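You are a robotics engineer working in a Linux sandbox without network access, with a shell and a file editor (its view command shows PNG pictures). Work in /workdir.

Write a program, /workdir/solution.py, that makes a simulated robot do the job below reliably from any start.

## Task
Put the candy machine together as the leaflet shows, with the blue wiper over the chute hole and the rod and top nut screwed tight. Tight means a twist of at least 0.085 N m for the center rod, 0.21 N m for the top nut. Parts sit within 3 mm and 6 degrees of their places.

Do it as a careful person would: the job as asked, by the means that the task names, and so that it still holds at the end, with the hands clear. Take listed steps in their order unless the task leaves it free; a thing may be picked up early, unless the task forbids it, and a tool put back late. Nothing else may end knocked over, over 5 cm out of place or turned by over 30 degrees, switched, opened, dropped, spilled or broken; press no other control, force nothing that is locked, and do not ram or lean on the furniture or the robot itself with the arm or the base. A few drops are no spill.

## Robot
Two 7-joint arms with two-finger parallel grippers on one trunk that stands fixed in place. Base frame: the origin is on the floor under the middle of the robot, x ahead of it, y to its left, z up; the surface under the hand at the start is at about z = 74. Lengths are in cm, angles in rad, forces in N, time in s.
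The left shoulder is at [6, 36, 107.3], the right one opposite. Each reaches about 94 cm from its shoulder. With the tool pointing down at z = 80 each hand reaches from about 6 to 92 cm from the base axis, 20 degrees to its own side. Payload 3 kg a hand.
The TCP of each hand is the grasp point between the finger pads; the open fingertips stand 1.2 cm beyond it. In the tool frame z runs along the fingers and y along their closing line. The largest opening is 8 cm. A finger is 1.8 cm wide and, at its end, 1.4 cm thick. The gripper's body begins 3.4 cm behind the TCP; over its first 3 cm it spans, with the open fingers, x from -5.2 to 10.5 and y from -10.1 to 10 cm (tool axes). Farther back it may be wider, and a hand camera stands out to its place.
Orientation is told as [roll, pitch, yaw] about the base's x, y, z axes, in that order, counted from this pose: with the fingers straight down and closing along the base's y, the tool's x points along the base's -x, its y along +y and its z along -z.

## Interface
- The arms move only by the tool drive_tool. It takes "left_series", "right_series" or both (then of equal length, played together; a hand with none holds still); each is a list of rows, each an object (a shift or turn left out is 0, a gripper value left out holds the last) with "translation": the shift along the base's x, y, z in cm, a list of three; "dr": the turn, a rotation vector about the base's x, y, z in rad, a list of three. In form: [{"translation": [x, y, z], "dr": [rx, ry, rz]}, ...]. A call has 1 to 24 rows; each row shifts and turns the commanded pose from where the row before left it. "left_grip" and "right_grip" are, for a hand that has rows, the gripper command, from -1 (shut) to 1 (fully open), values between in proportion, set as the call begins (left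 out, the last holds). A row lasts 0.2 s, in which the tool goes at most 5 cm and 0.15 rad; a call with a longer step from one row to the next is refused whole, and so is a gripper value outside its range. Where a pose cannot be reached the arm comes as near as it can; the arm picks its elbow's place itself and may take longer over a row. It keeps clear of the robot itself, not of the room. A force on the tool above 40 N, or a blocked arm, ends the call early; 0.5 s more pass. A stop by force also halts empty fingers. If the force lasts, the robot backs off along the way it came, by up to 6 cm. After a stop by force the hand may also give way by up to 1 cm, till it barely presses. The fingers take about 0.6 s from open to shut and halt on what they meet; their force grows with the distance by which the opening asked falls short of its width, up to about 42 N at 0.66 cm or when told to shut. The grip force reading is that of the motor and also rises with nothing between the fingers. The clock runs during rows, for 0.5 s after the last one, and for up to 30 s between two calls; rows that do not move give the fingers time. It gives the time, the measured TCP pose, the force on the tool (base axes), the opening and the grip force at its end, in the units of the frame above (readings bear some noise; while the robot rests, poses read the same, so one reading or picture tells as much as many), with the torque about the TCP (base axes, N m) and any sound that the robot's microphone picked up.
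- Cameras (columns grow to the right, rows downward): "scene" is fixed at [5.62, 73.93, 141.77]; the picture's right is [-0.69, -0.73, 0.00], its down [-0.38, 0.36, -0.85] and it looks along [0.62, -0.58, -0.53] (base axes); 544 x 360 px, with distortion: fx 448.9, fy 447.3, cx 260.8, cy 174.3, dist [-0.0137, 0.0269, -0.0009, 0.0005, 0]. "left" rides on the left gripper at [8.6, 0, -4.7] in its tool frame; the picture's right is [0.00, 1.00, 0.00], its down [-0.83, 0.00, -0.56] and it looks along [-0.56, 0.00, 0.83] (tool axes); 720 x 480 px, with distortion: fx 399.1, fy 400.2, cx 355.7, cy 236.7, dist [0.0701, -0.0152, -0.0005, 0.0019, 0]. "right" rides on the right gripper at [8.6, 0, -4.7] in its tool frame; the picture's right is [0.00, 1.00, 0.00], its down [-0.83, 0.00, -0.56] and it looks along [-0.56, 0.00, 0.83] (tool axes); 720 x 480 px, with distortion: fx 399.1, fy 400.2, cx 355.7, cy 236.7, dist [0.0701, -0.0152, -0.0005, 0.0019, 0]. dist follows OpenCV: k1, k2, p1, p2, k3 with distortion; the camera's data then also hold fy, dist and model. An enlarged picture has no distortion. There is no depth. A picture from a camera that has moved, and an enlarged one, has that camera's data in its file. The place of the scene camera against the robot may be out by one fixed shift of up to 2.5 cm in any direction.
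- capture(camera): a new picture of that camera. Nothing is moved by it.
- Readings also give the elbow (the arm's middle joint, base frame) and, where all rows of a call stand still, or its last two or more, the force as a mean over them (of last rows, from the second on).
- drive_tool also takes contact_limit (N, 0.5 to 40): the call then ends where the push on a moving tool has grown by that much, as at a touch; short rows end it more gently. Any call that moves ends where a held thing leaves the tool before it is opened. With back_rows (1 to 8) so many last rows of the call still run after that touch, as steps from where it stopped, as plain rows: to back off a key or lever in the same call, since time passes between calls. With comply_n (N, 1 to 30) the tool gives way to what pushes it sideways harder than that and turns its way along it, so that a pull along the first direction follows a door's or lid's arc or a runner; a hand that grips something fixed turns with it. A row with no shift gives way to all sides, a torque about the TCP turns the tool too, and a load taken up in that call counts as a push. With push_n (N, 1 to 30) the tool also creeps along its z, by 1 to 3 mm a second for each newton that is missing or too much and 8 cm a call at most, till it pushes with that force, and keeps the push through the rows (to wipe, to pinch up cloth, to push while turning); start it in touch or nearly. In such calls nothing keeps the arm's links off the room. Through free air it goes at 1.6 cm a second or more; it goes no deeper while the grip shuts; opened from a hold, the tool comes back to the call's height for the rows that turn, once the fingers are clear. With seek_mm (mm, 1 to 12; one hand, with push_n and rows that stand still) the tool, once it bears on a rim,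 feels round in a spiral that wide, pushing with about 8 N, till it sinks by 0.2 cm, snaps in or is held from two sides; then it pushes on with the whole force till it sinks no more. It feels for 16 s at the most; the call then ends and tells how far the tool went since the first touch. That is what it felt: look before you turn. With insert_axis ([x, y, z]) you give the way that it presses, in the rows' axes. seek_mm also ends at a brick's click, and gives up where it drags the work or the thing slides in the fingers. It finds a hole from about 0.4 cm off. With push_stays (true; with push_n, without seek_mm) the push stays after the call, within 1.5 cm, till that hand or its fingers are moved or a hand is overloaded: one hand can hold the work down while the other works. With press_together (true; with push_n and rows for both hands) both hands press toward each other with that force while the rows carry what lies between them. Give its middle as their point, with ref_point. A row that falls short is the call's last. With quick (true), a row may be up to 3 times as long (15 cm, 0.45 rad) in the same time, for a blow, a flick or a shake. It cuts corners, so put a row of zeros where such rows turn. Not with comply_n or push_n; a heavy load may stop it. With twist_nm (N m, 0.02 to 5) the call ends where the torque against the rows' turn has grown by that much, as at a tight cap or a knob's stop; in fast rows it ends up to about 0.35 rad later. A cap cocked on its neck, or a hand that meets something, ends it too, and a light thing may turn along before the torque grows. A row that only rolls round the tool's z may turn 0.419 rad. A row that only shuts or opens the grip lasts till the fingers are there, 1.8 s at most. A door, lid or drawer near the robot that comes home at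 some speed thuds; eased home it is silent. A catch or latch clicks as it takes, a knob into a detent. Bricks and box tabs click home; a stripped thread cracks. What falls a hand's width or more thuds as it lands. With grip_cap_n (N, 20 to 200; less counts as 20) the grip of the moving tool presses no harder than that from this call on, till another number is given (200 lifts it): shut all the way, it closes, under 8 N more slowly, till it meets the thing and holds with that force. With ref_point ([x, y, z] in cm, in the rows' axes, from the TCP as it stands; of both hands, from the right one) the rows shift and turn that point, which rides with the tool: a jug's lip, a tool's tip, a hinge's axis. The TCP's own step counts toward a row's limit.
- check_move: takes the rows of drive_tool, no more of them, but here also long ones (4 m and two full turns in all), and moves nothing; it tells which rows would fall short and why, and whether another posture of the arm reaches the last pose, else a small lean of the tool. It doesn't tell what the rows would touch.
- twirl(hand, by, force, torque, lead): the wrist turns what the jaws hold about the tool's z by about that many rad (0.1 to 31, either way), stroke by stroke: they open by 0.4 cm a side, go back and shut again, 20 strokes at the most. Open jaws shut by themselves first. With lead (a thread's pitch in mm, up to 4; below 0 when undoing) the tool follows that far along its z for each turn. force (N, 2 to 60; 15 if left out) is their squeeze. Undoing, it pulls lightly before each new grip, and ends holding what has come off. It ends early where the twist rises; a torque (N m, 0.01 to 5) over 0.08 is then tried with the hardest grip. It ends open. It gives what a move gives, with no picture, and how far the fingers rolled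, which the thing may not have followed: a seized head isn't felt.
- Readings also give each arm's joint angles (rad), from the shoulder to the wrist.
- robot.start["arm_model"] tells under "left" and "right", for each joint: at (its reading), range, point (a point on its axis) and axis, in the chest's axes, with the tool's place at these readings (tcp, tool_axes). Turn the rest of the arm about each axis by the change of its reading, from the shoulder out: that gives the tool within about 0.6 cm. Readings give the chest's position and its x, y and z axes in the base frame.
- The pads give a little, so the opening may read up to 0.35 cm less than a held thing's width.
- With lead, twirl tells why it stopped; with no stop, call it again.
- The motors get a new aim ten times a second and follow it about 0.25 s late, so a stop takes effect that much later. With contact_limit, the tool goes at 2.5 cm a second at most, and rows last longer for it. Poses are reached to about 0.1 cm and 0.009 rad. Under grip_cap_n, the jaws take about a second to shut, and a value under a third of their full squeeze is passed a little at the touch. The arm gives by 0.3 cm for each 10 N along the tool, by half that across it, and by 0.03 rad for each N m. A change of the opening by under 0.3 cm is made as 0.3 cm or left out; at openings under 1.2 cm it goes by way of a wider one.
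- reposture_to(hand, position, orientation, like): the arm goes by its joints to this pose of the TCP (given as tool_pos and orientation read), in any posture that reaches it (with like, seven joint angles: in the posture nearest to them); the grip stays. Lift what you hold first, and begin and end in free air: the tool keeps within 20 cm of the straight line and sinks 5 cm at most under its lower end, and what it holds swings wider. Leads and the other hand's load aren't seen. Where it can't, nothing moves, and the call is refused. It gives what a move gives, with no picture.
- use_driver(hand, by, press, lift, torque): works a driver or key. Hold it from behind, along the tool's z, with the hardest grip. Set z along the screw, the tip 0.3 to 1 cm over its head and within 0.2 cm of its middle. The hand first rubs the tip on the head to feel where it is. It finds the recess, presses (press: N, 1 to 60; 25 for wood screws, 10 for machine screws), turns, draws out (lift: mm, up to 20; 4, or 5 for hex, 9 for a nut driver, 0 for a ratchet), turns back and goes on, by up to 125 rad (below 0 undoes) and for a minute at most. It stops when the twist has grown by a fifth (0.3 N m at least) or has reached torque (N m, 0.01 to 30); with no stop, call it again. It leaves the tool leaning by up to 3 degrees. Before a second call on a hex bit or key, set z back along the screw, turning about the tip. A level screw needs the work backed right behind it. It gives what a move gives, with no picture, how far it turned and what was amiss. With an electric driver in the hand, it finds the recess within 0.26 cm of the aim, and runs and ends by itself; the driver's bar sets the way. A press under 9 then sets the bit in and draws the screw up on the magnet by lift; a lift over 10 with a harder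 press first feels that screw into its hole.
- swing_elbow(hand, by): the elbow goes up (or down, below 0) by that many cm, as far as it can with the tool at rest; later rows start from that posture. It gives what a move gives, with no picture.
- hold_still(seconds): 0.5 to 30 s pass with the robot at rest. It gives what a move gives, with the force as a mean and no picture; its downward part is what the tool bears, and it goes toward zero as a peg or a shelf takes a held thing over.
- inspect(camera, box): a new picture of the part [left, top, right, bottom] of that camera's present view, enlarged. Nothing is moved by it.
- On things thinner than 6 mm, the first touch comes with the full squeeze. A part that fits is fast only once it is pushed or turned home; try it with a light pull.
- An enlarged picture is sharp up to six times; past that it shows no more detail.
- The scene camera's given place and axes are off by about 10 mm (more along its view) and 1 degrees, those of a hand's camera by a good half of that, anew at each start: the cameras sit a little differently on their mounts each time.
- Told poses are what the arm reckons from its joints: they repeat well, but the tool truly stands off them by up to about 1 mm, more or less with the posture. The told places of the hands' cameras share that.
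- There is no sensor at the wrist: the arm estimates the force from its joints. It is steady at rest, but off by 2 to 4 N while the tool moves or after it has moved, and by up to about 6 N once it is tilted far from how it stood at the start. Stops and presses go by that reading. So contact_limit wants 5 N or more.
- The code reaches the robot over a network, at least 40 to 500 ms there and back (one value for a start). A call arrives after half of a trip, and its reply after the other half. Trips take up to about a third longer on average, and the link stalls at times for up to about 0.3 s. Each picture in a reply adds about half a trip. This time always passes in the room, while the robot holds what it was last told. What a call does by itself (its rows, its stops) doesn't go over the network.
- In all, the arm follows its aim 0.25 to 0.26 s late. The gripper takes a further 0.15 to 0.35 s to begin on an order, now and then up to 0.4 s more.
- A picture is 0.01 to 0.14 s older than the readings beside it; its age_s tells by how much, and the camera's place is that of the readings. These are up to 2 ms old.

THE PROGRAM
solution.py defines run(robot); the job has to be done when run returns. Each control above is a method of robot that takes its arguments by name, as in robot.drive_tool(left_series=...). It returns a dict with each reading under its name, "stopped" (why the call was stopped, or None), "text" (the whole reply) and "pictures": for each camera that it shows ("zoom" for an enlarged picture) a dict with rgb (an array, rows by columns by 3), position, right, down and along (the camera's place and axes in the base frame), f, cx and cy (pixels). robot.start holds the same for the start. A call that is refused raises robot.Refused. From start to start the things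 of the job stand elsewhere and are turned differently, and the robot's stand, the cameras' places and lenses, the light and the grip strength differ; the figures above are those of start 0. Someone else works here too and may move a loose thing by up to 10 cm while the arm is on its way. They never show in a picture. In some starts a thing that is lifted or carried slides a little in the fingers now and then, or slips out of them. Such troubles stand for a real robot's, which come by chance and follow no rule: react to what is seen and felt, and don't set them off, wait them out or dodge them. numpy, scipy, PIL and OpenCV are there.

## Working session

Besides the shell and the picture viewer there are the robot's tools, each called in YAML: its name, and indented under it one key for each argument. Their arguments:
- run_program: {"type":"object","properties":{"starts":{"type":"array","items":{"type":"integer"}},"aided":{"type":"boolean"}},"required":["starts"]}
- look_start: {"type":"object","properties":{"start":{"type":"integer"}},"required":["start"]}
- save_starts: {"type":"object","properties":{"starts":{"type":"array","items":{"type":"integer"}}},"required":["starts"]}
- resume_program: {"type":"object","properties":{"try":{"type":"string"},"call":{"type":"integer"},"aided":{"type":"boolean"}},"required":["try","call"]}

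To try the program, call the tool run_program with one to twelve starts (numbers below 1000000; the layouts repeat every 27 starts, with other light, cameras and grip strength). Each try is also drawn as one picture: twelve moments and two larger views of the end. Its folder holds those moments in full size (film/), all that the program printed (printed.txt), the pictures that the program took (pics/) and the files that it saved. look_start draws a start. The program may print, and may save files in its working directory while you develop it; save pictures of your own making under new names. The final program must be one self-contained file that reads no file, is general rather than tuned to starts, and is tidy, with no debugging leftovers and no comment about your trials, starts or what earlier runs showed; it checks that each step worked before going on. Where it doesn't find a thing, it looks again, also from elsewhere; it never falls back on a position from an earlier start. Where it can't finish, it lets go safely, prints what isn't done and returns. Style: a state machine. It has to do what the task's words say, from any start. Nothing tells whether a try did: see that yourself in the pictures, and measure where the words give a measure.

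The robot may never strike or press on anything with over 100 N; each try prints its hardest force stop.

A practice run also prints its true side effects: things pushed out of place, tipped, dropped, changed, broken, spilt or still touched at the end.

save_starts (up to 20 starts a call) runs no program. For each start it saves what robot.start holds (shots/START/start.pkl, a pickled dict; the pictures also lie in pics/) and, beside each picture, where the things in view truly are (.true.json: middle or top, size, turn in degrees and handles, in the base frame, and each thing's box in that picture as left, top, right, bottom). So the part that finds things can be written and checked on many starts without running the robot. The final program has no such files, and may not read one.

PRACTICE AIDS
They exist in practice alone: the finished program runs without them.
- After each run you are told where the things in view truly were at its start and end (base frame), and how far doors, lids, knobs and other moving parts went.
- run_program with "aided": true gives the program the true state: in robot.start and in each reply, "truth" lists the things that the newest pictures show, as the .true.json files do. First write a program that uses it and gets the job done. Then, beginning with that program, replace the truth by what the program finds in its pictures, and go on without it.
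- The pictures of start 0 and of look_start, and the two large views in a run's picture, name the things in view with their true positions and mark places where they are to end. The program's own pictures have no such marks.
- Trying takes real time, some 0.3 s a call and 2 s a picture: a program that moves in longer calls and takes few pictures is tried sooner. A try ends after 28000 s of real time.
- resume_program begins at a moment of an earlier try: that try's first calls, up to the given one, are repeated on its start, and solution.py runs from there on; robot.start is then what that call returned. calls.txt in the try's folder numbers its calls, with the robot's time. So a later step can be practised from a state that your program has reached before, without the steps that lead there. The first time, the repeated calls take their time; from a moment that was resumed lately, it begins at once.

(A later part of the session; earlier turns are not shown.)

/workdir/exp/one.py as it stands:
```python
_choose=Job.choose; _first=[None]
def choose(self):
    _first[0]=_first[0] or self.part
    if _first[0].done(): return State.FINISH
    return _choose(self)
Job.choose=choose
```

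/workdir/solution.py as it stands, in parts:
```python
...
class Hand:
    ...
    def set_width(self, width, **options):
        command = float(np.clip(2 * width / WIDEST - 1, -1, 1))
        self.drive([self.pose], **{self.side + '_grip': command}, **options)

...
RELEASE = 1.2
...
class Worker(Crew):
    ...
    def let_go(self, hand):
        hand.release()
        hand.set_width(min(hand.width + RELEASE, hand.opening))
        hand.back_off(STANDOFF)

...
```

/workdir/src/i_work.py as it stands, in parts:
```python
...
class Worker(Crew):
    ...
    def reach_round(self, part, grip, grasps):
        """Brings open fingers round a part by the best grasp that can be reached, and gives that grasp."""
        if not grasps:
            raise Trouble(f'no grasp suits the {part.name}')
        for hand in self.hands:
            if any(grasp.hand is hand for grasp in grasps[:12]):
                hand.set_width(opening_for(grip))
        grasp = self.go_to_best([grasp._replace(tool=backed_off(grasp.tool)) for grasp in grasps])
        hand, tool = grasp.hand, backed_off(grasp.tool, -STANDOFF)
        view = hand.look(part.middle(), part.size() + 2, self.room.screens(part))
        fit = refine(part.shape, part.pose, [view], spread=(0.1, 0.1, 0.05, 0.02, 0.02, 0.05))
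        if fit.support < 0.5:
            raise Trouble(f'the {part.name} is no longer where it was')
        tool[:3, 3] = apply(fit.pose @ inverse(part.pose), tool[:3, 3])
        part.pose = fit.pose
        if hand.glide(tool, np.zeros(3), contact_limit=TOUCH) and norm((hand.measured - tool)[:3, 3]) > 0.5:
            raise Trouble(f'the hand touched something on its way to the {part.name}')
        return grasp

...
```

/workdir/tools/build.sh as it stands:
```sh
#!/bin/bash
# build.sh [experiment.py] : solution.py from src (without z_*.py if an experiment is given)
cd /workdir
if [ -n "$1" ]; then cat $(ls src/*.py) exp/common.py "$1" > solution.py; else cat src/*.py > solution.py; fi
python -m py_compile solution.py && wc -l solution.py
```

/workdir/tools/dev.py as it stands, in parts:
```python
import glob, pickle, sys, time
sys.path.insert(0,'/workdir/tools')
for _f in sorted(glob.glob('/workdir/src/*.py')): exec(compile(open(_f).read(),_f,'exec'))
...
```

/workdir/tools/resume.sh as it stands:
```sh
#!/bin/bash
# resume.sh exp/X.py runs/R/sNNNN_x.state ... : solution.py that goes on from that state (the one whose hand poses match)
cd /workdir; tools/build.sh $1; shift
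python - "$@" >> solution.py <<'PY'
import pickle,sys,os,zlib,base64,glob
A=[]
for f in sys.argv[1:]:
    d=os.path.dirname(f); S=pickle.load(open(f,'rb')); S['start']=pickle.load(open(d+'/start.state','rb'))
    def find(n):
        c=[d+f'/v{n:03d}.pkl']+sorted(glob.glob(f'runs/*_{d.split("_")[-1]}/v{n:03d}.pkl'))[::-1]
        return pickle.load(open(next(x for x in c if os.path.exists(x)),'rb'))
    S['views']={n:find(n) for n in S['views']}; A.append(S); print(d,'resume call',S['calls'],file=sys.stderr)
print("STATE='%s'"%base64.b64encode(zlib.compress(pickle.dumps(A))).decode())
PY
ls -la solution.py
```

```bash
cd /workdir; grep -v "^  >\|machine" runs/041_start211/log.txt | awk '/== BRING_OUT|== SET_DOWN|== PASS|== FIT|== RECOV|== PICK/{p=1} /== LOCATE|== FIND|== CHECK/{p=0} p||/recognise.*s=0.[6-9]|TROUBLE|SOUND/' | cut -c1-190 | sed 's/M=\[[^]]*\]//; s/contact_limit/cl/; s/\[.stops so.*//' | grep -v "go True" | head -48 | tail -42
```

```text
    r drive10  c360 t=729 at [ 71.36 -15.51  83.78] w=4.24 g=0 F=[1.5 0.3 0.6]  e=-10 off [-0.07 -0.04  0.04]  
  refine wheel v[61] s=0.94 [ 73.71  -16.93   77.313] lean 179.9@-56 yaw -3.0 d [-0.05  -0.001  0.121] r [-0.2 -0.  -0.1] (0.4s)
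    r drive9 cl=7.0 c363 t=734 at [ 71.37 -15.43  79.39] w=4.24 g=0 F=[ 1.3 -0.7  0.6]  e=-11 off [-0.04  0.01  0.03]  
    r drive3 cl=7.0 c364 t=735 at [ 71.39 -15.48  78.64] w=4.24 g=0 F=[1.9 0.1 0.2]  e=-11 off [-0.04 -0.03 -0.02]  
    r drive4 cl=7.0 c365 t=737 at [ 71.34 -15.44  78.27] w=4.24 g=0 F=[2.4 0.4 0.3]  e=-11 off [-0.1  -0.02  0.06]  
    r drive3 cl=7.0 c366 t=738 at [ 71.44 -15.51  77.9 ] w=4.24 g=0 F=[ 2.2  0.2 -0.1]  e=-11 off [-0.05 -0.09  0.04]  
    r drive1 right_grip=-1.0 grip_cap_n=30 c367 t=744 at [ 71.43 -15.5   77.92] w=3.43 g=26 F=[2.1 0.4 0.1]  e=-11 off [-0.06 -0.08  0.06]  
 > lift_clear
    r drive5 cl=15 c368 t=746 at [ 71.46 -15.43  79.39] w=3.43 g=26 F=[ 3.1  0.8 -1.6]  e=-11 off [-0.03 -0.01  0.03]  
    r drive4  c369 t=747 at [ 71.38 -15.44  83.33] w=3.43 g=26 F=[ 2.1 -0.3 -2.1]  e=-10 off [-0.1  -0.   -0.03]  
  refine wheel v[62] s=0.90 [ 73.596 -16.872  82.729] lean 179.7@-43 yaw -3.2 d [-0.063 -0.001  0.007] r [-0.  -0.2 -0.2] (0.3s)
  search wheel v[62] s=0.90 [ 73.596 -16.872  82.729] lean 179.7@-43 yaw -3.2 d [-0.063 -0.001  0.007] r [-0.  -0.2 -0.2] (1.3s)
== PASS_OVER wheel call 371 t=749
 > pass_over
    l drive1 left_grip=0.2849999999999999 c372 t=753 at [ 58.91  33.97 115.36] w=5.18 g=0 F=[ 2.  -0.7  0.7]  e=-0 off [-0.08 -0.04  0.07]  
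    r drive13  c374 t=757 at [ 58.91 -34.04 115.27] w=3.43 g=26 F=[ 0.9 -0.6 -1.2]  e=0 off [-0.08 -0.05 -0.02]  
    r drive18  c376 t=762 at [ 49.9   -0.65 106.94] w=3.43 g=26 F=[ 1.5 -0.6 -2.1]  e=-4 off [-0.07 -0.05  0.03]  
  refine wheel v[63] s=0.87 [ 49.956  -0.048 104.318] lean 89.8@90 yaw 0.2 d [ 0.022 -0.02  -0.002] r [-0.   0.   0.1] (0.2s)
  search wheel v[63] s=0.87 [ 49.956  -0.048 104.318] lean 89.8@90 yaw 0.2 d [ 0.022 -0.019 -0.002] r [-0.   0.   0.1] (0.9s)
    l drive18  c380 t=769 at [ 50.95   8.57 104.48] w=5.18 g=0 F=[ 1.1  1.8 -0.4]  e=-2 off [-0.06  0.01  0.13]  
    l drive10 cl=7.0 c381 t=772 at [ 50.18   4.14 104.38] w=5.18 g=0 F=[1.3 0.4 0.9]  e=-3 off [-0.04  0.01  0.05]  
    l drive3 cl=7.0 c382 t=773 at [ 50.03   3.38 104.39] w=5.18 g=0 F=[1.3 0.1 1.1]  e=-3 off [-0.1  -0.05  0.06]  
    l drive3 cl=7.0 c383 t=774 at [ 50.03   3.   104.41] w=5.18 g=0 F=[2.3 0.5 1. ]  e=-3 off [-0.08 -0.04  0.08]  
    l drive3 cl=7.0 c384 t=776 at [ 50.02   2.68 104.41] w=5.18 g=0 F=[2.7 0.9 1. ]  e=-3 off [-0.02 -0.01  0.08]  
    l drive1 left_grip=-1.0 grip_cap_n=40 c385 t=777 at [ 50.04   2.69 104.34] w=3.21 g=38 F=[2.5 1.  1.6]  e=-3 off [0.   0.   0.01]  
 > let_go
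    r drive1 right_grip=0.06000000000000005 c386 t=778 at [ 49.96  -0.66 107.01] w=4.19 g=0 F=[ 1.1 -0.5  2.6]  e=-4 off [-0.01 -0.06  0.1 ]  
    r drive6  c387 t=780 at [ 49.4   -3.13 107.3 ] w=4.21 g=0 F=[ 0.7 -6.4  0. ]  e=-3 off [-0.52  3.47  0.43] STOP stopped in row 6 (right hand): the force on the tool 
  refine wheel v[64] s=0.19 [ 49.968  -0.047 104.315] lean 89.8@90 yaw 0.4 d [ 0.012  0.001 -0.003] r [ 0.  -0.   0.1] (0.2s)
  search wheel v[64] s=0.28 [ 49.094  -0.309 104.191] lean 85.9@85 yaw 1.7 d [-0.862 -0.261 -0.127] r [ 3.9  0.4 -5.4] (1.4s)
  search wheel v[64] s=0.45 [ 49.665  -1.275 104.563] lean 93.1@104 yaw 9.1 d [-0.291 -1.227  0.245] r [-3.3 -0.1 14.5] (1.8s)
!! TROUBLE the wheel is not in the fingers as it should be
== RECOVER wheel call 389 t=782
 > withdraw
    r drive1 right_grip=0.4275 c390 t=787 at [ 49.42  -3.02 107.58] w=5.59 g=0 F=[ 0.5 -5.4  7.7]  e=-3 off [0.02 0.11 0.28]  
    r drive7 cl=14.0 c391 t=788 at [ 49.17  -3.76 107.71] w=5.67 g=0 F=[ 2.2 -0.5  0.7]  e=-3 off [-0.24  5.36  0.71] STOP stopped in row 3 (right hand): TOUC
 > withdraw
    l drive1 left_grip=-1.0 c392 t=790 at [ 49.25   0.45 104.29] w=3.19 g=38 F=[ 1.7  0.1 -0.2]  e=-4 off [-0.24 -0.61 -0.22]  
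 > lift_clear
    l drive5 cl=15 c393 t=791 at [ 49.27   0.48 105.02] w=3.19 g=38 F=[ 4.3  1.9 -3.1]  e=-4 off [-0.22 -0.58 -0.99] STOP stopped in row 5 (left hand): TOUCH 
    l drive4  c394 t=793 at [ 49.17   2.1  105.75] w=3.21 g=39 F=[ -0.1 -26.5 -11. ]  e=-3 off [-0.65 -1.33 -0.33] STOP it fell short 
== SET_DOWN wheel call 394 t=793
```

```bash
cd /workdir; python - <<'EOF'
import sys; sys.path.insert(0,'/workdir/tools'); from ed import *
sub('i_work','hand.set_width(min(hand.width + RELEASE, hand.opening))','hand.set_width(hand.width + min(RELEASE, 0.65 * (hand.opening - hand.width)))')
EOF
tools/resume.sh exp/one.py runs/041_start211/s0371_pass_over_wheel.state ; echo "TRIES=0" >> solution.py; grep -n "" runs/041_start211/calls.txt | sed -n '1,2p;368,373p'
```

```text
2506 solution.py
-rw-r--r-- 1 agent agent 2505706 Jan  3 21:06 solution.py
1:1 1.1 s drive_tool
2:2 3.5 s drive_tool
368:368 745.8 s drive_tool
369:369 747.4 s drive_tool
370:370 748.7 s hold_still
371:371 748.9 s inspect
372:372 753.1 s drive_tool
373:373 753.3 s check_move
runs/041_start211 resume call 371
```

resume_program:
  try: "041_start211"
  call: 371

```text
start 211: the program ran to its end; ended at 852 s after 52 calls; force stops 0; side effects: none; picture: runs/044_start211/film.png
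truly, at the start (base frame, cm): drive gear middle [63.8, -23.8, 76.1], turned -7.0 degrees; portion wheel middle [76.6, -18.5, 76.1], turned 129.0 degrees; wiper middle [63.5, -41.0, 75.5], turned 121.0 degrees; globe middle [71.8, 37.8, 80.5], turned 51.0 degrees; globe lid middle [82.5, 18.6, 75.7], turned 21.0 degrees; catch dish middle [66.7, 18.1, 75.7], turned 158.0 degrees; center rod middle [79.8, -37.3, 80.3], turned 0.0 degrees; top nut middle [86.8, -45.8, 75.1], turned 82.0 degrees
truly, at the end (base frame, cm): drive gear middle [79.0, 0.3, 82.4], turned 30.0 degrees; portion wheel middle [79.0, 0.2, 83.0], turned 90.0 degrees; wiper middle [63.5, -41.0, 75.5], turned 121.0 degrees; globe middle [71.8, 37.8, 80.5], turned 51.0 degrees; globe lid middle [82.5, 18.6, 75.7], turned 21.0 degrees; catch dish middle [66.7, 18.1, 75.7], turned 158.0 degrees; center rod middle [79.8, -37.3, 80.3], turned 0.0 degrees; top nut middle [86.8, -45.8, 75.1], turned 82.0 degrees; globe board middle [76.6, 31.9, 74.4], turned -86.0 degrees; wheel board middle [74.8, -26.3, 75.1], turned -90.0 degrees
truly, parts that move: candy machine handle turns from -720 (shut) to 720 (open) degrees: -719.7 at the start, -719.7 to -719.7 on the way, -719.7 at the end
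not done: the wiper is not in its place
not done: the rod is not in its place
not done: the globe is not in its place
not done: the lid is not in its place
not done: the nut is not in its place
not done: the dish is not in its place
```

```bash
cd /workdir; cp -r src src_044; tools/resume.sh exp/one.py runs/032_start208/s0554_find_globe.state ; echo "TRIES=4" >> solution.py; grep "INJECT truth globe" runs/032_start208/log.txt
```

```text
2506 solution.py
-rw-r--r-- 1 agent agent 2506038 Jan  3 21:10 solution.py
INJECT truth globe [-19.9 -25.3   5.5] tilt 128 [93.6, 35.6, 79.6] view 81
runs/032_start208 resume call 554
```

resume_program:
  try: "032_start208"
  call: 554

```text
start 208: the program ran to its end; ended at 1859 s after 219 calls; force stops 0; side effects: none; picture: runs/045_start208/film.png
truly, at the start (base frame, cm): drive gear middle [81.2, -22.4, 76.3], turned -20.0 degrees; portion wheel middle [72.9, -10.7, 76.1], turned 132.0 degrees; wiper middle [66.2, -25.6, 75.8], turned -81.0 degrees; globe middle [77.7, 52.8, 80.3], turned -80.0 degrees; globe lid middle [72.0, 31.6, 75.7], turned -56.0 degrees; catch dish middle [59.0, 39.7, 75.8], turned 179.0 degrees; center rod middle [77.5, -29.4, 80.3], turned 3.0 degrees; top nut middle [58.5, -6.6, 75.1], turned -160.0 degrees; candy machine base middle [70.8, 10.2, 80.5], turned -90.0 degrees; candy machine handle middle [74.0, 3.4, 78.1], turned to -720.0 degrees (shut -720.0, open 720.0); wheel board middle [71.9, -18.6, 75.1], turned -87.0 degrees; globe board middle [69.3, 38.2, 74.4], turned -100.0 degrees
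truly, at the end (base frame, cm): drive gear middle [74.0, 10.1, 82.4], turned 28.0 degrees; portion wheel middle [74.0, 10.2, 83.0], turned -152.0 degrees; wiper middle [72.5, 10.1, 85.1], turned -89.0 degrees; globe middle [93.6, 35.6, 79.6], turned -133.0 degrees; globe lid middle [72.0, 31.6, 75.7], turned -56.0 degrees; catch dish middle [59.0, 39.7, 75.8], turned 179.0 degrees; center rod middle [74.0, 10.1, 91.5], turned 133.0 degrees; top nut middle [58.5, -6.6, 75.1], turned -160.0 degrees; globe board middle [69.3, 38.2, 74.4], turned -100.0 degrees
truly, parts that move: candy machine handle turns from -720 (shut) to 720 (open) degrees: -720 at the start, -720 to -720 on the way, -720 at the end
find: the globe is nowhere to be seen
not done: the globe is not in its place
not done: the lid is not in its place
not done: the nut is not in its place
not done: the dish is not in its place
```

```bash
cd /workdir; tools/build.sh; python -m pyflakes solution.py 2>&1 | head; awk 'length>135' solution.py | cut -c1-160; OMP_NUM_THREADS=1 OPENBLAS_NUM_THREADS=1 timeout 560 tools/py tools/sim.py 1,2,4,5,8,13,22,26 2>&1 | cut -c1-200
```

```text
2348 solution.py
python3.13: No module named pyflakes
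1/0 ok t=1033+26 e=11.4 (PICK wiper y=36 j=[-0.7  0.3 -0.1  2.7 -0.4  0.5 -0.3]) sw=10 j2=-0.78 hh=22 out=0
    [FINISH dish] reposture
2/0 ok t=1166+46 e=0.8 (SURVEY  y=47 j=[-0.1  0.4  0.2  1.8 -0.2  0.9 -1.9]) sw=2 j2=-0.08 hh=8SET_DOWN nut right [ 56.  -5. 103.] out=1
4/0 ok t=1047+33 e=2.7 (SURVEY  y=49 j=[-0.3  0.4  0.5  1.9 -0.2  0.8 -3.2]) sw=5 j2=-0.12 hh=21 out=0
    [FINISH dish] reposture
5/0 ok t=1073+27 e=5.4 (SURVEY  y=47 j=[-0.5  0.4  0.4  1.9 -0.2  0.8 -3.1]) sw=14 j2=-0.30 hh=22 out=0
8/0 ok t=1045+31 e=5.1 (PICK wiper y=46 j=[-0.3  0.7  0.3  2.   0.   0.6 -1.9]) sw=9 j2=-0.68 hh=22 out=0
13/0 ok t=1055+31 e=0.0 (FINISH dish y=46 j=[ 0.4 -0.  -0.3  1.9 -0.1  1.4 -0.4]) sw=3 j2=-0.35 hh=17 out=0
22/0 ok t=1237+38 e=6.0 (SURVEY  y=42 j=[-0.5  0.4  0.4  1.9 -0.2  0.9 -2.8]) sw=11 j2=-0.18 hh=9SET_DOWN nut right [ 56.  -7. 103.] out=1
    [LOCATE nut] reposture
    [FINISH dish] reposture
26/0 ok t=1051+30 e=3.3 (SURVEY  y=45 j=[-0.2  0.6  0.2  1.4 -0.2  1.2 -1.8]) sw=5 j2=-0.52 hh=22 out=0
```

```bash
cd /workdir; cat src/c_vision.py
```

```text
# ---------------------------------------------------------------- fitting shapes to pictures

Fit = namedtuple('Fit', 'pose support')
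Sight = namedtuple('Sight', 'points tangents')


class View:
    """A picture without distortion, its camera's pose, and what may stand in the way."""
    DIRECTIONS = 8

    def __init__(self, picture, camera, screens=()):
        rgb = picture['rgb']
        self.filled = np.ones(rgb.shape[:2], np.float32)
        self.f, self.centre = picture['f'], np.array([picture['cx'], picture['cy']])
        if 'dist' in picture:
            lens = np.array([[self.f, 0, picture['cx']], [0, picture['fy'], picture['cy']], [0, 0, 1]])
            ideal = lens.copy()
            ideal[1, 1] = self.f
            rgb, self.filled = (cv2.undistort(layer, lens, np.array(picture['dist']), None, ideal)
                                for layer in (rgb, self.filled))
        self.rgb = rgb
        self.size = np.array(rgb.shape[1::-1])
        self.camera, self.eye = camera, camera[:3, 3]
        self.screens = list(screens)
        self._blurred, self._fields = {}, {}

    def project(self, points):
        local = (points - self.eye) @ self.camera[:3, :3]
        return self.f * local[..., :2] / np.maximum(local[..., 2:], 0.5) + self.centre

    def rays(self, pixels):
        xy = (np.asarray(pixels, float) - self.centre) / self.f
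        return unit(np.concatenate([xy, np.ones_like(xy[..., :1])], -1) @ self.camera[:3, :3].T)

    def at_height(self, pixels, z):
        rays = self.rays(pixels)
        return self.eye + rays * (z - self.eye[2]) / np.minimum(rays[..., 2:], -1e-3)

    def scale(self, point):
        """Pixels per cm at a point."""
        return self.f / max((point - self.eye) @ self.camera[:3, 2], 2.0)

    def contains(self, pixels, margin=4):
        return ((pixels > margin) & (pixels < self.size - 1 - margin)).all(-1)

    def free(self, hulls=()):
        """1 where the picture shows the room; 0 on the fingers, on the hulls and beyond its border."""
        free = (self.filled > 0.99).astype(np.float32)
        fingers = [apply(place, corners) for shape, place in self.screens[:1] for corners in shape.blocks]
        for corners in [*fingers, *hulls]:
            cv2.fillConvexPoly(free, cv2.convexHull(self.project(corners).astype(np.int32)), 0)
        return cv2.erode(free, np.ones((7, 7), np.uint8), borderValue=0)

    @cached_property
    def tones(self):
        """Redness, blueness and brightness as logarithms, against those of the wood in the picture."""
        red, green, blue = np.moveaxis(np.log(cv2.GaussianBlur(self.rgb.astype(np.float32), (0, 0), 0.8) + 4), -1, 0)
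        tones = np.stack([red - green, blue - green, green], -1)
        sample = tones[::6, ::6][self.free()[::6, ::6] > 0]
        yellowness = sample[:, 0].clip(max=0.3) - sample[:, 1]
        return tones - np.median(sample[yellowness > np.percentile(yellowness, 80) - 0.2], 0)

    def blurred(self, sigma):
        """The picture on a tone scale that favours dark areas, and its gradient noise."""
        step = max(0, round(2 * np.log2(sigma / 0.8)))
        if step not in self._blurred:
            tones = np.log(self.rgb.astype(np.float32) + 24)
            tones = cv2.GaussianBlur(tones, (0, 0), 0.8 * 2 ** (step / 2))
            noise = np.median(norm(tones[1::3, ::3][:100] - tones[::3, ::3][:100], axis=-1))
            self._blurred[step] = tones, noise + 2e-4
        return self._blurred[step]

    def edge_field(self, slack):
        """For each direction and place, how clear an edge lies within slack pixels."""
        step = max(0, round(np.log2(slack / 1.5)))
        if step not in self._fields:
            shrink = 2 ** max(0, step - 1)
            tones, noise = self.blurred(max(1.1, 0.5 * shrink))
            gx, gy = (cv2.Sobel(tones, cv2.CV_32F, *d) / 8 for d in ((1, 0), (0, 1)))
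            xx, yy, xy = (gx * gx).sum(-1), (gy * gy).sum(-1), (gx * gy).sum(-1)
            layers = []
            for a in np.arange(self.DIRECTIONS) * np.pi / self.DIRECTIONS:
                c, s = np.cos(a), np.sin(a)
                across = np.sqrt(abs(s * s * xx + c * c * yy - 2 * c * s * xy))
                along = np.sqrt(abs(c * c * xx + s * s * yy + 2 * c * s * xy))
                edge = np.maximum(across - 1.2 * along - noise, 0).astype(np.float32)
                edge = cv2.dilate(edge / (edge + 5 * noise), np.ones((shrink + 1,) * 2, np.uint8))
                edge = cv2.GaussianBlur(edge[::shrink, ::shrink], (0, 0), 1.2 if step else 0.7)
                layers.append(edge - 0.5 * cv2.blur(edge, (15, 15)))
            self._fields[step] = np.stack(layers, dtype=np.float16), shrink
        return self._fields[step]

    def sight(self, shape, T):
        """The edge points of a shape at pose T that this view should show."""
        eye = apply(inverse(T), self.eye)
        points, tangents, smooth = shape.edges(eye)
        world = apply(T, points)
        seen = self.contains(self.project(world))
        seen &= norm(np.cross(unit(points - eye), tangents), axis=1) > 0.25
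        outward = unit(points * [1, 1, 0]) * np.where(smooth, 0.06, 0.0)[:, None]
        seen[seen] = ~shape.hides((points + outward)[seen], eye, 0.12)
        for other, place in self.screens:
            into = inverse(place)
            seen[seen] = ~other.hides(apply(into, world[seen]), apply(into, self.eye), 0.05)
        return Sight(points[seen], tangents[seen])

    def edges_near(self, pixels, normals, reach):
        """Offsets and strengths of the three best edges across each point."""
        step = max(0.5, reach / 9)
        tones, noise = self.blurred(max(0.8, 0.9 * step))
        offsets = np.arange(-11, 12) * step
        tangents = normals[:, ::-1] * [1, -1]
        lines = []
        for side in (-1.5, 0, 1.5):
            at = pixels[:, None] + offsets[:, None] * normals[:, None] + side * max(step, 1) * tangents[:, None]
            lines.append(cv2.remap(tones, at.astype(np.float32), None, cv2.INTER_CUBIC, None, cv2.BORDER_REPLICATE))
        mean = sum(lines) / 3
        slope = norm(mean[:, 2:] - mean[:, :-2], axis=-1) / (2 * step)
        sideways = norm(lines[2] - lines[0], axis=-1)[:, 2:-2] / (3 * max(step, 1))
        before, here, after = slope[:, :-2], slope[:, 1:-1], slope[:, 2:]
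        peak = (here > before) & (here >= after) & (here > 1.8 * noise) & (sideways < 0.6 * here)
        place = offsets[2:-2] + step * 0.5 * (before - after) / np.minimum(before - 2 * here + after, -1e-9)
        strength = np.where(peak, here / (here + 8 * noise), 0)
        best = np.argsort(-strength, 1)[:, :3]
        return np.take_along_axis(place, best, 1), np.take_along_axis(strength, best, 1)


def picture_normals(view, points, tangents):
    pixels = view.project(points)
    return pixels, unit(view.project(points + 0.01 * tangents) - pixels)[:, ::-1] * [1, -1]


def nudged(T, steps, pivot):
    """Poses moved by steps (shift, then rotation vector) about a point of their own."""
    T = np.broadcast_to(T, steps.shape[:-1] + (4, 4))
    moved = T.copy()
    moved[..., :3, :3] = turn(steps[..., 3:]) @ T[..., :3, :3]
    moved[..., :3, 3] += steps[..., :3] + (T[..., :3, :3] - moved[..., :3, :3]) @ pivot
    return moved


def paired(shapes, views):
    """Each view with its shape; shapes is one for all views, or a list."""
    return list(zip(shapes if isinstance(shapes, list) else itertools.repeat(shapes), views))


def support(shapes, T, views, tolerance=0.04):
    """The share of the edges that should show at this pose and do."""
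    found = []
    for shape, view in paired(shapes, views):
        sight = view.sight(shape, T)
        if len(sight.points):
            pixels, normals = picture_normals(view, apply(T, sight.points), sight.tangents @ T[:3, :3].T)
            limit = max(1.0, tolerance * view.scale(apply(T, shape.middle)))
            offsets, strengths = view.edges_near(pixels, normals, 3 * limit)
            found.append((np.minimum(2.5 * strengths, 1) * np.exp(-0.5 * (offsets / limit) ** 2)).max(1))
    return float(np.concatenate(found).sum() / (sum(map(len, found)) + 8)) / shape.clarity if found else 0.0


def refine(shapes, T, views, reaches=(0.3, 0.15, 0.08), spread=(2, 2, 2, 1, 1, 1), axes=np.eye(3), anchor=None):
    """Moves a pose till its edges lie on those in the views.

    spread tells how far the shifts along the axes and the turns about them may
    plausibly stray from the anchor pose.
    """
    anchor = T if anchor is None else anchor
    stiffness = np.kron(np.eye(2), axes.T) / np.maximum(spread, 1e-4)[:, None]
    for reach in reaches:
        matches = []
        for shape, view in paired(shapes, views):
            sight = view.sight(shape, T)
            if len(sight.points):
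                pixels, normals = picture_normals(view, apply(T, sight.points), sight.tangents @ T[:3, :3].T)
                span = max(3.0, reach * view.scale(apply(T, shape.middle)))
                matches.append((view, sight.points, pixels, normals, span, *view.edges_near(pixels, normals, span)))
        for width in (0.7, 0.5, 0.35, 0.25, 0.18):
            pivot = apply(T, shape.middle)
            rows = [stiffness]
            errors = [stiffness @ np.r_[apply(anchor, shape.middle) - pivot, turn_of(anchor @ inverse(T))]]
            for view, points, pixels, normals, span, offsets, strengths in matches:
                world = apply(T, points)
                now = view.project(world)
                gaps = offsets - ((now - pixels) * normals).sum(1, keepdims=True)
                weights = strengths / (1 + (gaps / (width * span)) ** 2) ** 2
                pick = np.arange(len(gaps)), weights.argmax(1)
                weight = np.sqrt(weights[pick]) / (width * span)
                slope = np.stack([((view.project(world + 1e-3 * d) - now) * normals).sum(1) for d in np.eye(3)], 1) / 1e-3
                rows.append(np.c_[slope, np.cross(world - pivot, slope)] * weight[:, None])
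                errors.append(gaps[pick] * weight)
            step = np.linalg.lstsq(np.concatenate(rows), np.concatenate(errors), rcond=None)[0]
            T = nudged(T, step, shape.middle)
    return Fit(T, support(shapes, T, views))


def likeness(shape, poses, sights, slack):
    """A quick, blurred measure of edge support for many poses at once."""
    total, count = np.zeros(len(poses)), 8
    for view, sight in sights:
        field, shrink = view.edge_field(slack * view.scale(apply(poses[0], shape.middle)))
        keep = np.linspace(0, len(sight.points) - 1, min(len(sight.points), 130)).astype(int)
        rotations = poses[:, :3, :3].transpose(0, 2, 1)
        world = sight.points[keep] @ rotations + poses[:, None, :3, 3]
        pixels = view.project(world)
        ahead = view.project(world + 0.02 * sight.tangents[keep] @ rotations) - pixels
        layer = np.round(np.arctan2(ahead[..., 1], ahead[..., 0]) * len(field) / np.pi).astype(int) % len(field)
        u, v = np.moveaxis(np.clip(np.round(pixels / shrink), 0, np.array(field.shape[:0:-1]) - 1).astype(int), -1, 0)
        total += (field[layer, v, u] * view.contains(pixels)).sum(1, dtype=float)
        count += len(keep)
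    return total / count


def scatter(shape, guess, spread, samples, axes):
    """Poses within a spread of shifts and turns; the last turn is about the shape's own axis."""
    steps = np.random.default_rng(0).uniform(-1, 1, (samples, 6)) * spread
    steps[0] = 0
    poses = nudged(guess, steps * [1, 1, 1, 1, 1, 0] @ np.kron(np.eye(2), axes.T), shape.middle)
    poses[:, :3, :3] = poses[:, :3, :3] @ turn(steps[:, 5:] * UP)
    return poses


def search(shape, guess, views, spread, samples=2500, keep=3, grain=1.0, axes=np.eye(3)):
    """The best fit within about the given spread of a guessed pose."""
    chance = np.random.default_rng(0)
    spread = np.array(spread, float)
    poses = scatter(shape, guess, spread, samples, axes)
    sights = [(view, view.sight(shape, guess)) for view in views]
    lever = np.array([1, 1, 1] + [1 / shape.radius] * 3)
    for slack in grain * np.array([0.35, 0.2, 0.1]):
        leaders = distinct(shape, poses, likeness(shape, poses, sights, slack), 12, 1.5 * slack)
        steps = chance.normal(size=(len(leaders), 90, 6)) * np.minimum(0.6 * slack * lever, spread / 2)
        steps[:, 0] = 0
        poses = nudged(np.repeat(leaders, 90, 0), steps.reshape(-1, 6) @ np.kron(np.eye(2), axes.T), shape.middle)
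    leaders = distinct(shape, poses, likeness(shape, poses, sights, 0.08 * grain), keep, 0.25 * grain)
    reaches = grain * np.array([0.3, 0.15, 0.08])
    return best_fit(refine(shape, T, views, reaches, spread, axes) for T in leaders)


def search_among(shape, guesses, views, spread, samples=2500):
    """The best fit round the likeliest of several guesses, with the spread told along the shape's own axes."""
    def promise(guess):
        sights = [(view, view.sight(shape, guess)) for view in views]
        return likeness(shape, scatter(shape, guess, np.array(spread), 700, guess[:3, :3]), sights, 0.35).max()

    likeliest = sorted(guesses, key=promise)[-3:] if len(guesses) > 3 else guesses
    return best_fit(search(shape, guess, views, spread, samples, 2, axes=guess[:3, :3]) for guess in likeliest)


def best_fit(fits):
    return max(fits, key=lambda fit: fit.support)


def unless_better(fit, rival, margin=0.06):
    return rival if rival.support > fit.support + margin else fit


def distinct(shape, poses, scores, count, apart):
    """The best poses that differ from one another by more than apart (cm, at the rim)."""
    marks = (poses[:, :3] @ np.array([[0, 0, shape.radius], [0, 0, 0], [0, shape.height, 0], [1, 1, 1]]))
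    marks[:, :, 2] *= shape.keyed
    chosen, scores = [], scores.copy()
    while len(chosen) < count and np.isfinite(scores.max()):
        chosen.append(scores.argmax())
        scores[norm(marks - marks[chosen[-1]], axis=1).max(1) < apart] = -np.inf
    return poses[chosen]
```

```bash
cd /workdir; tools/build.sh; rm -rf src_046; cp -r src src_046; df -h /workdir | tail -1; tail -3 solution.py
```

```text
2348 solution.py
/dev/vda        252G  9.3G   72G  12% /

def run(robot):
    Job(robot).run()
```

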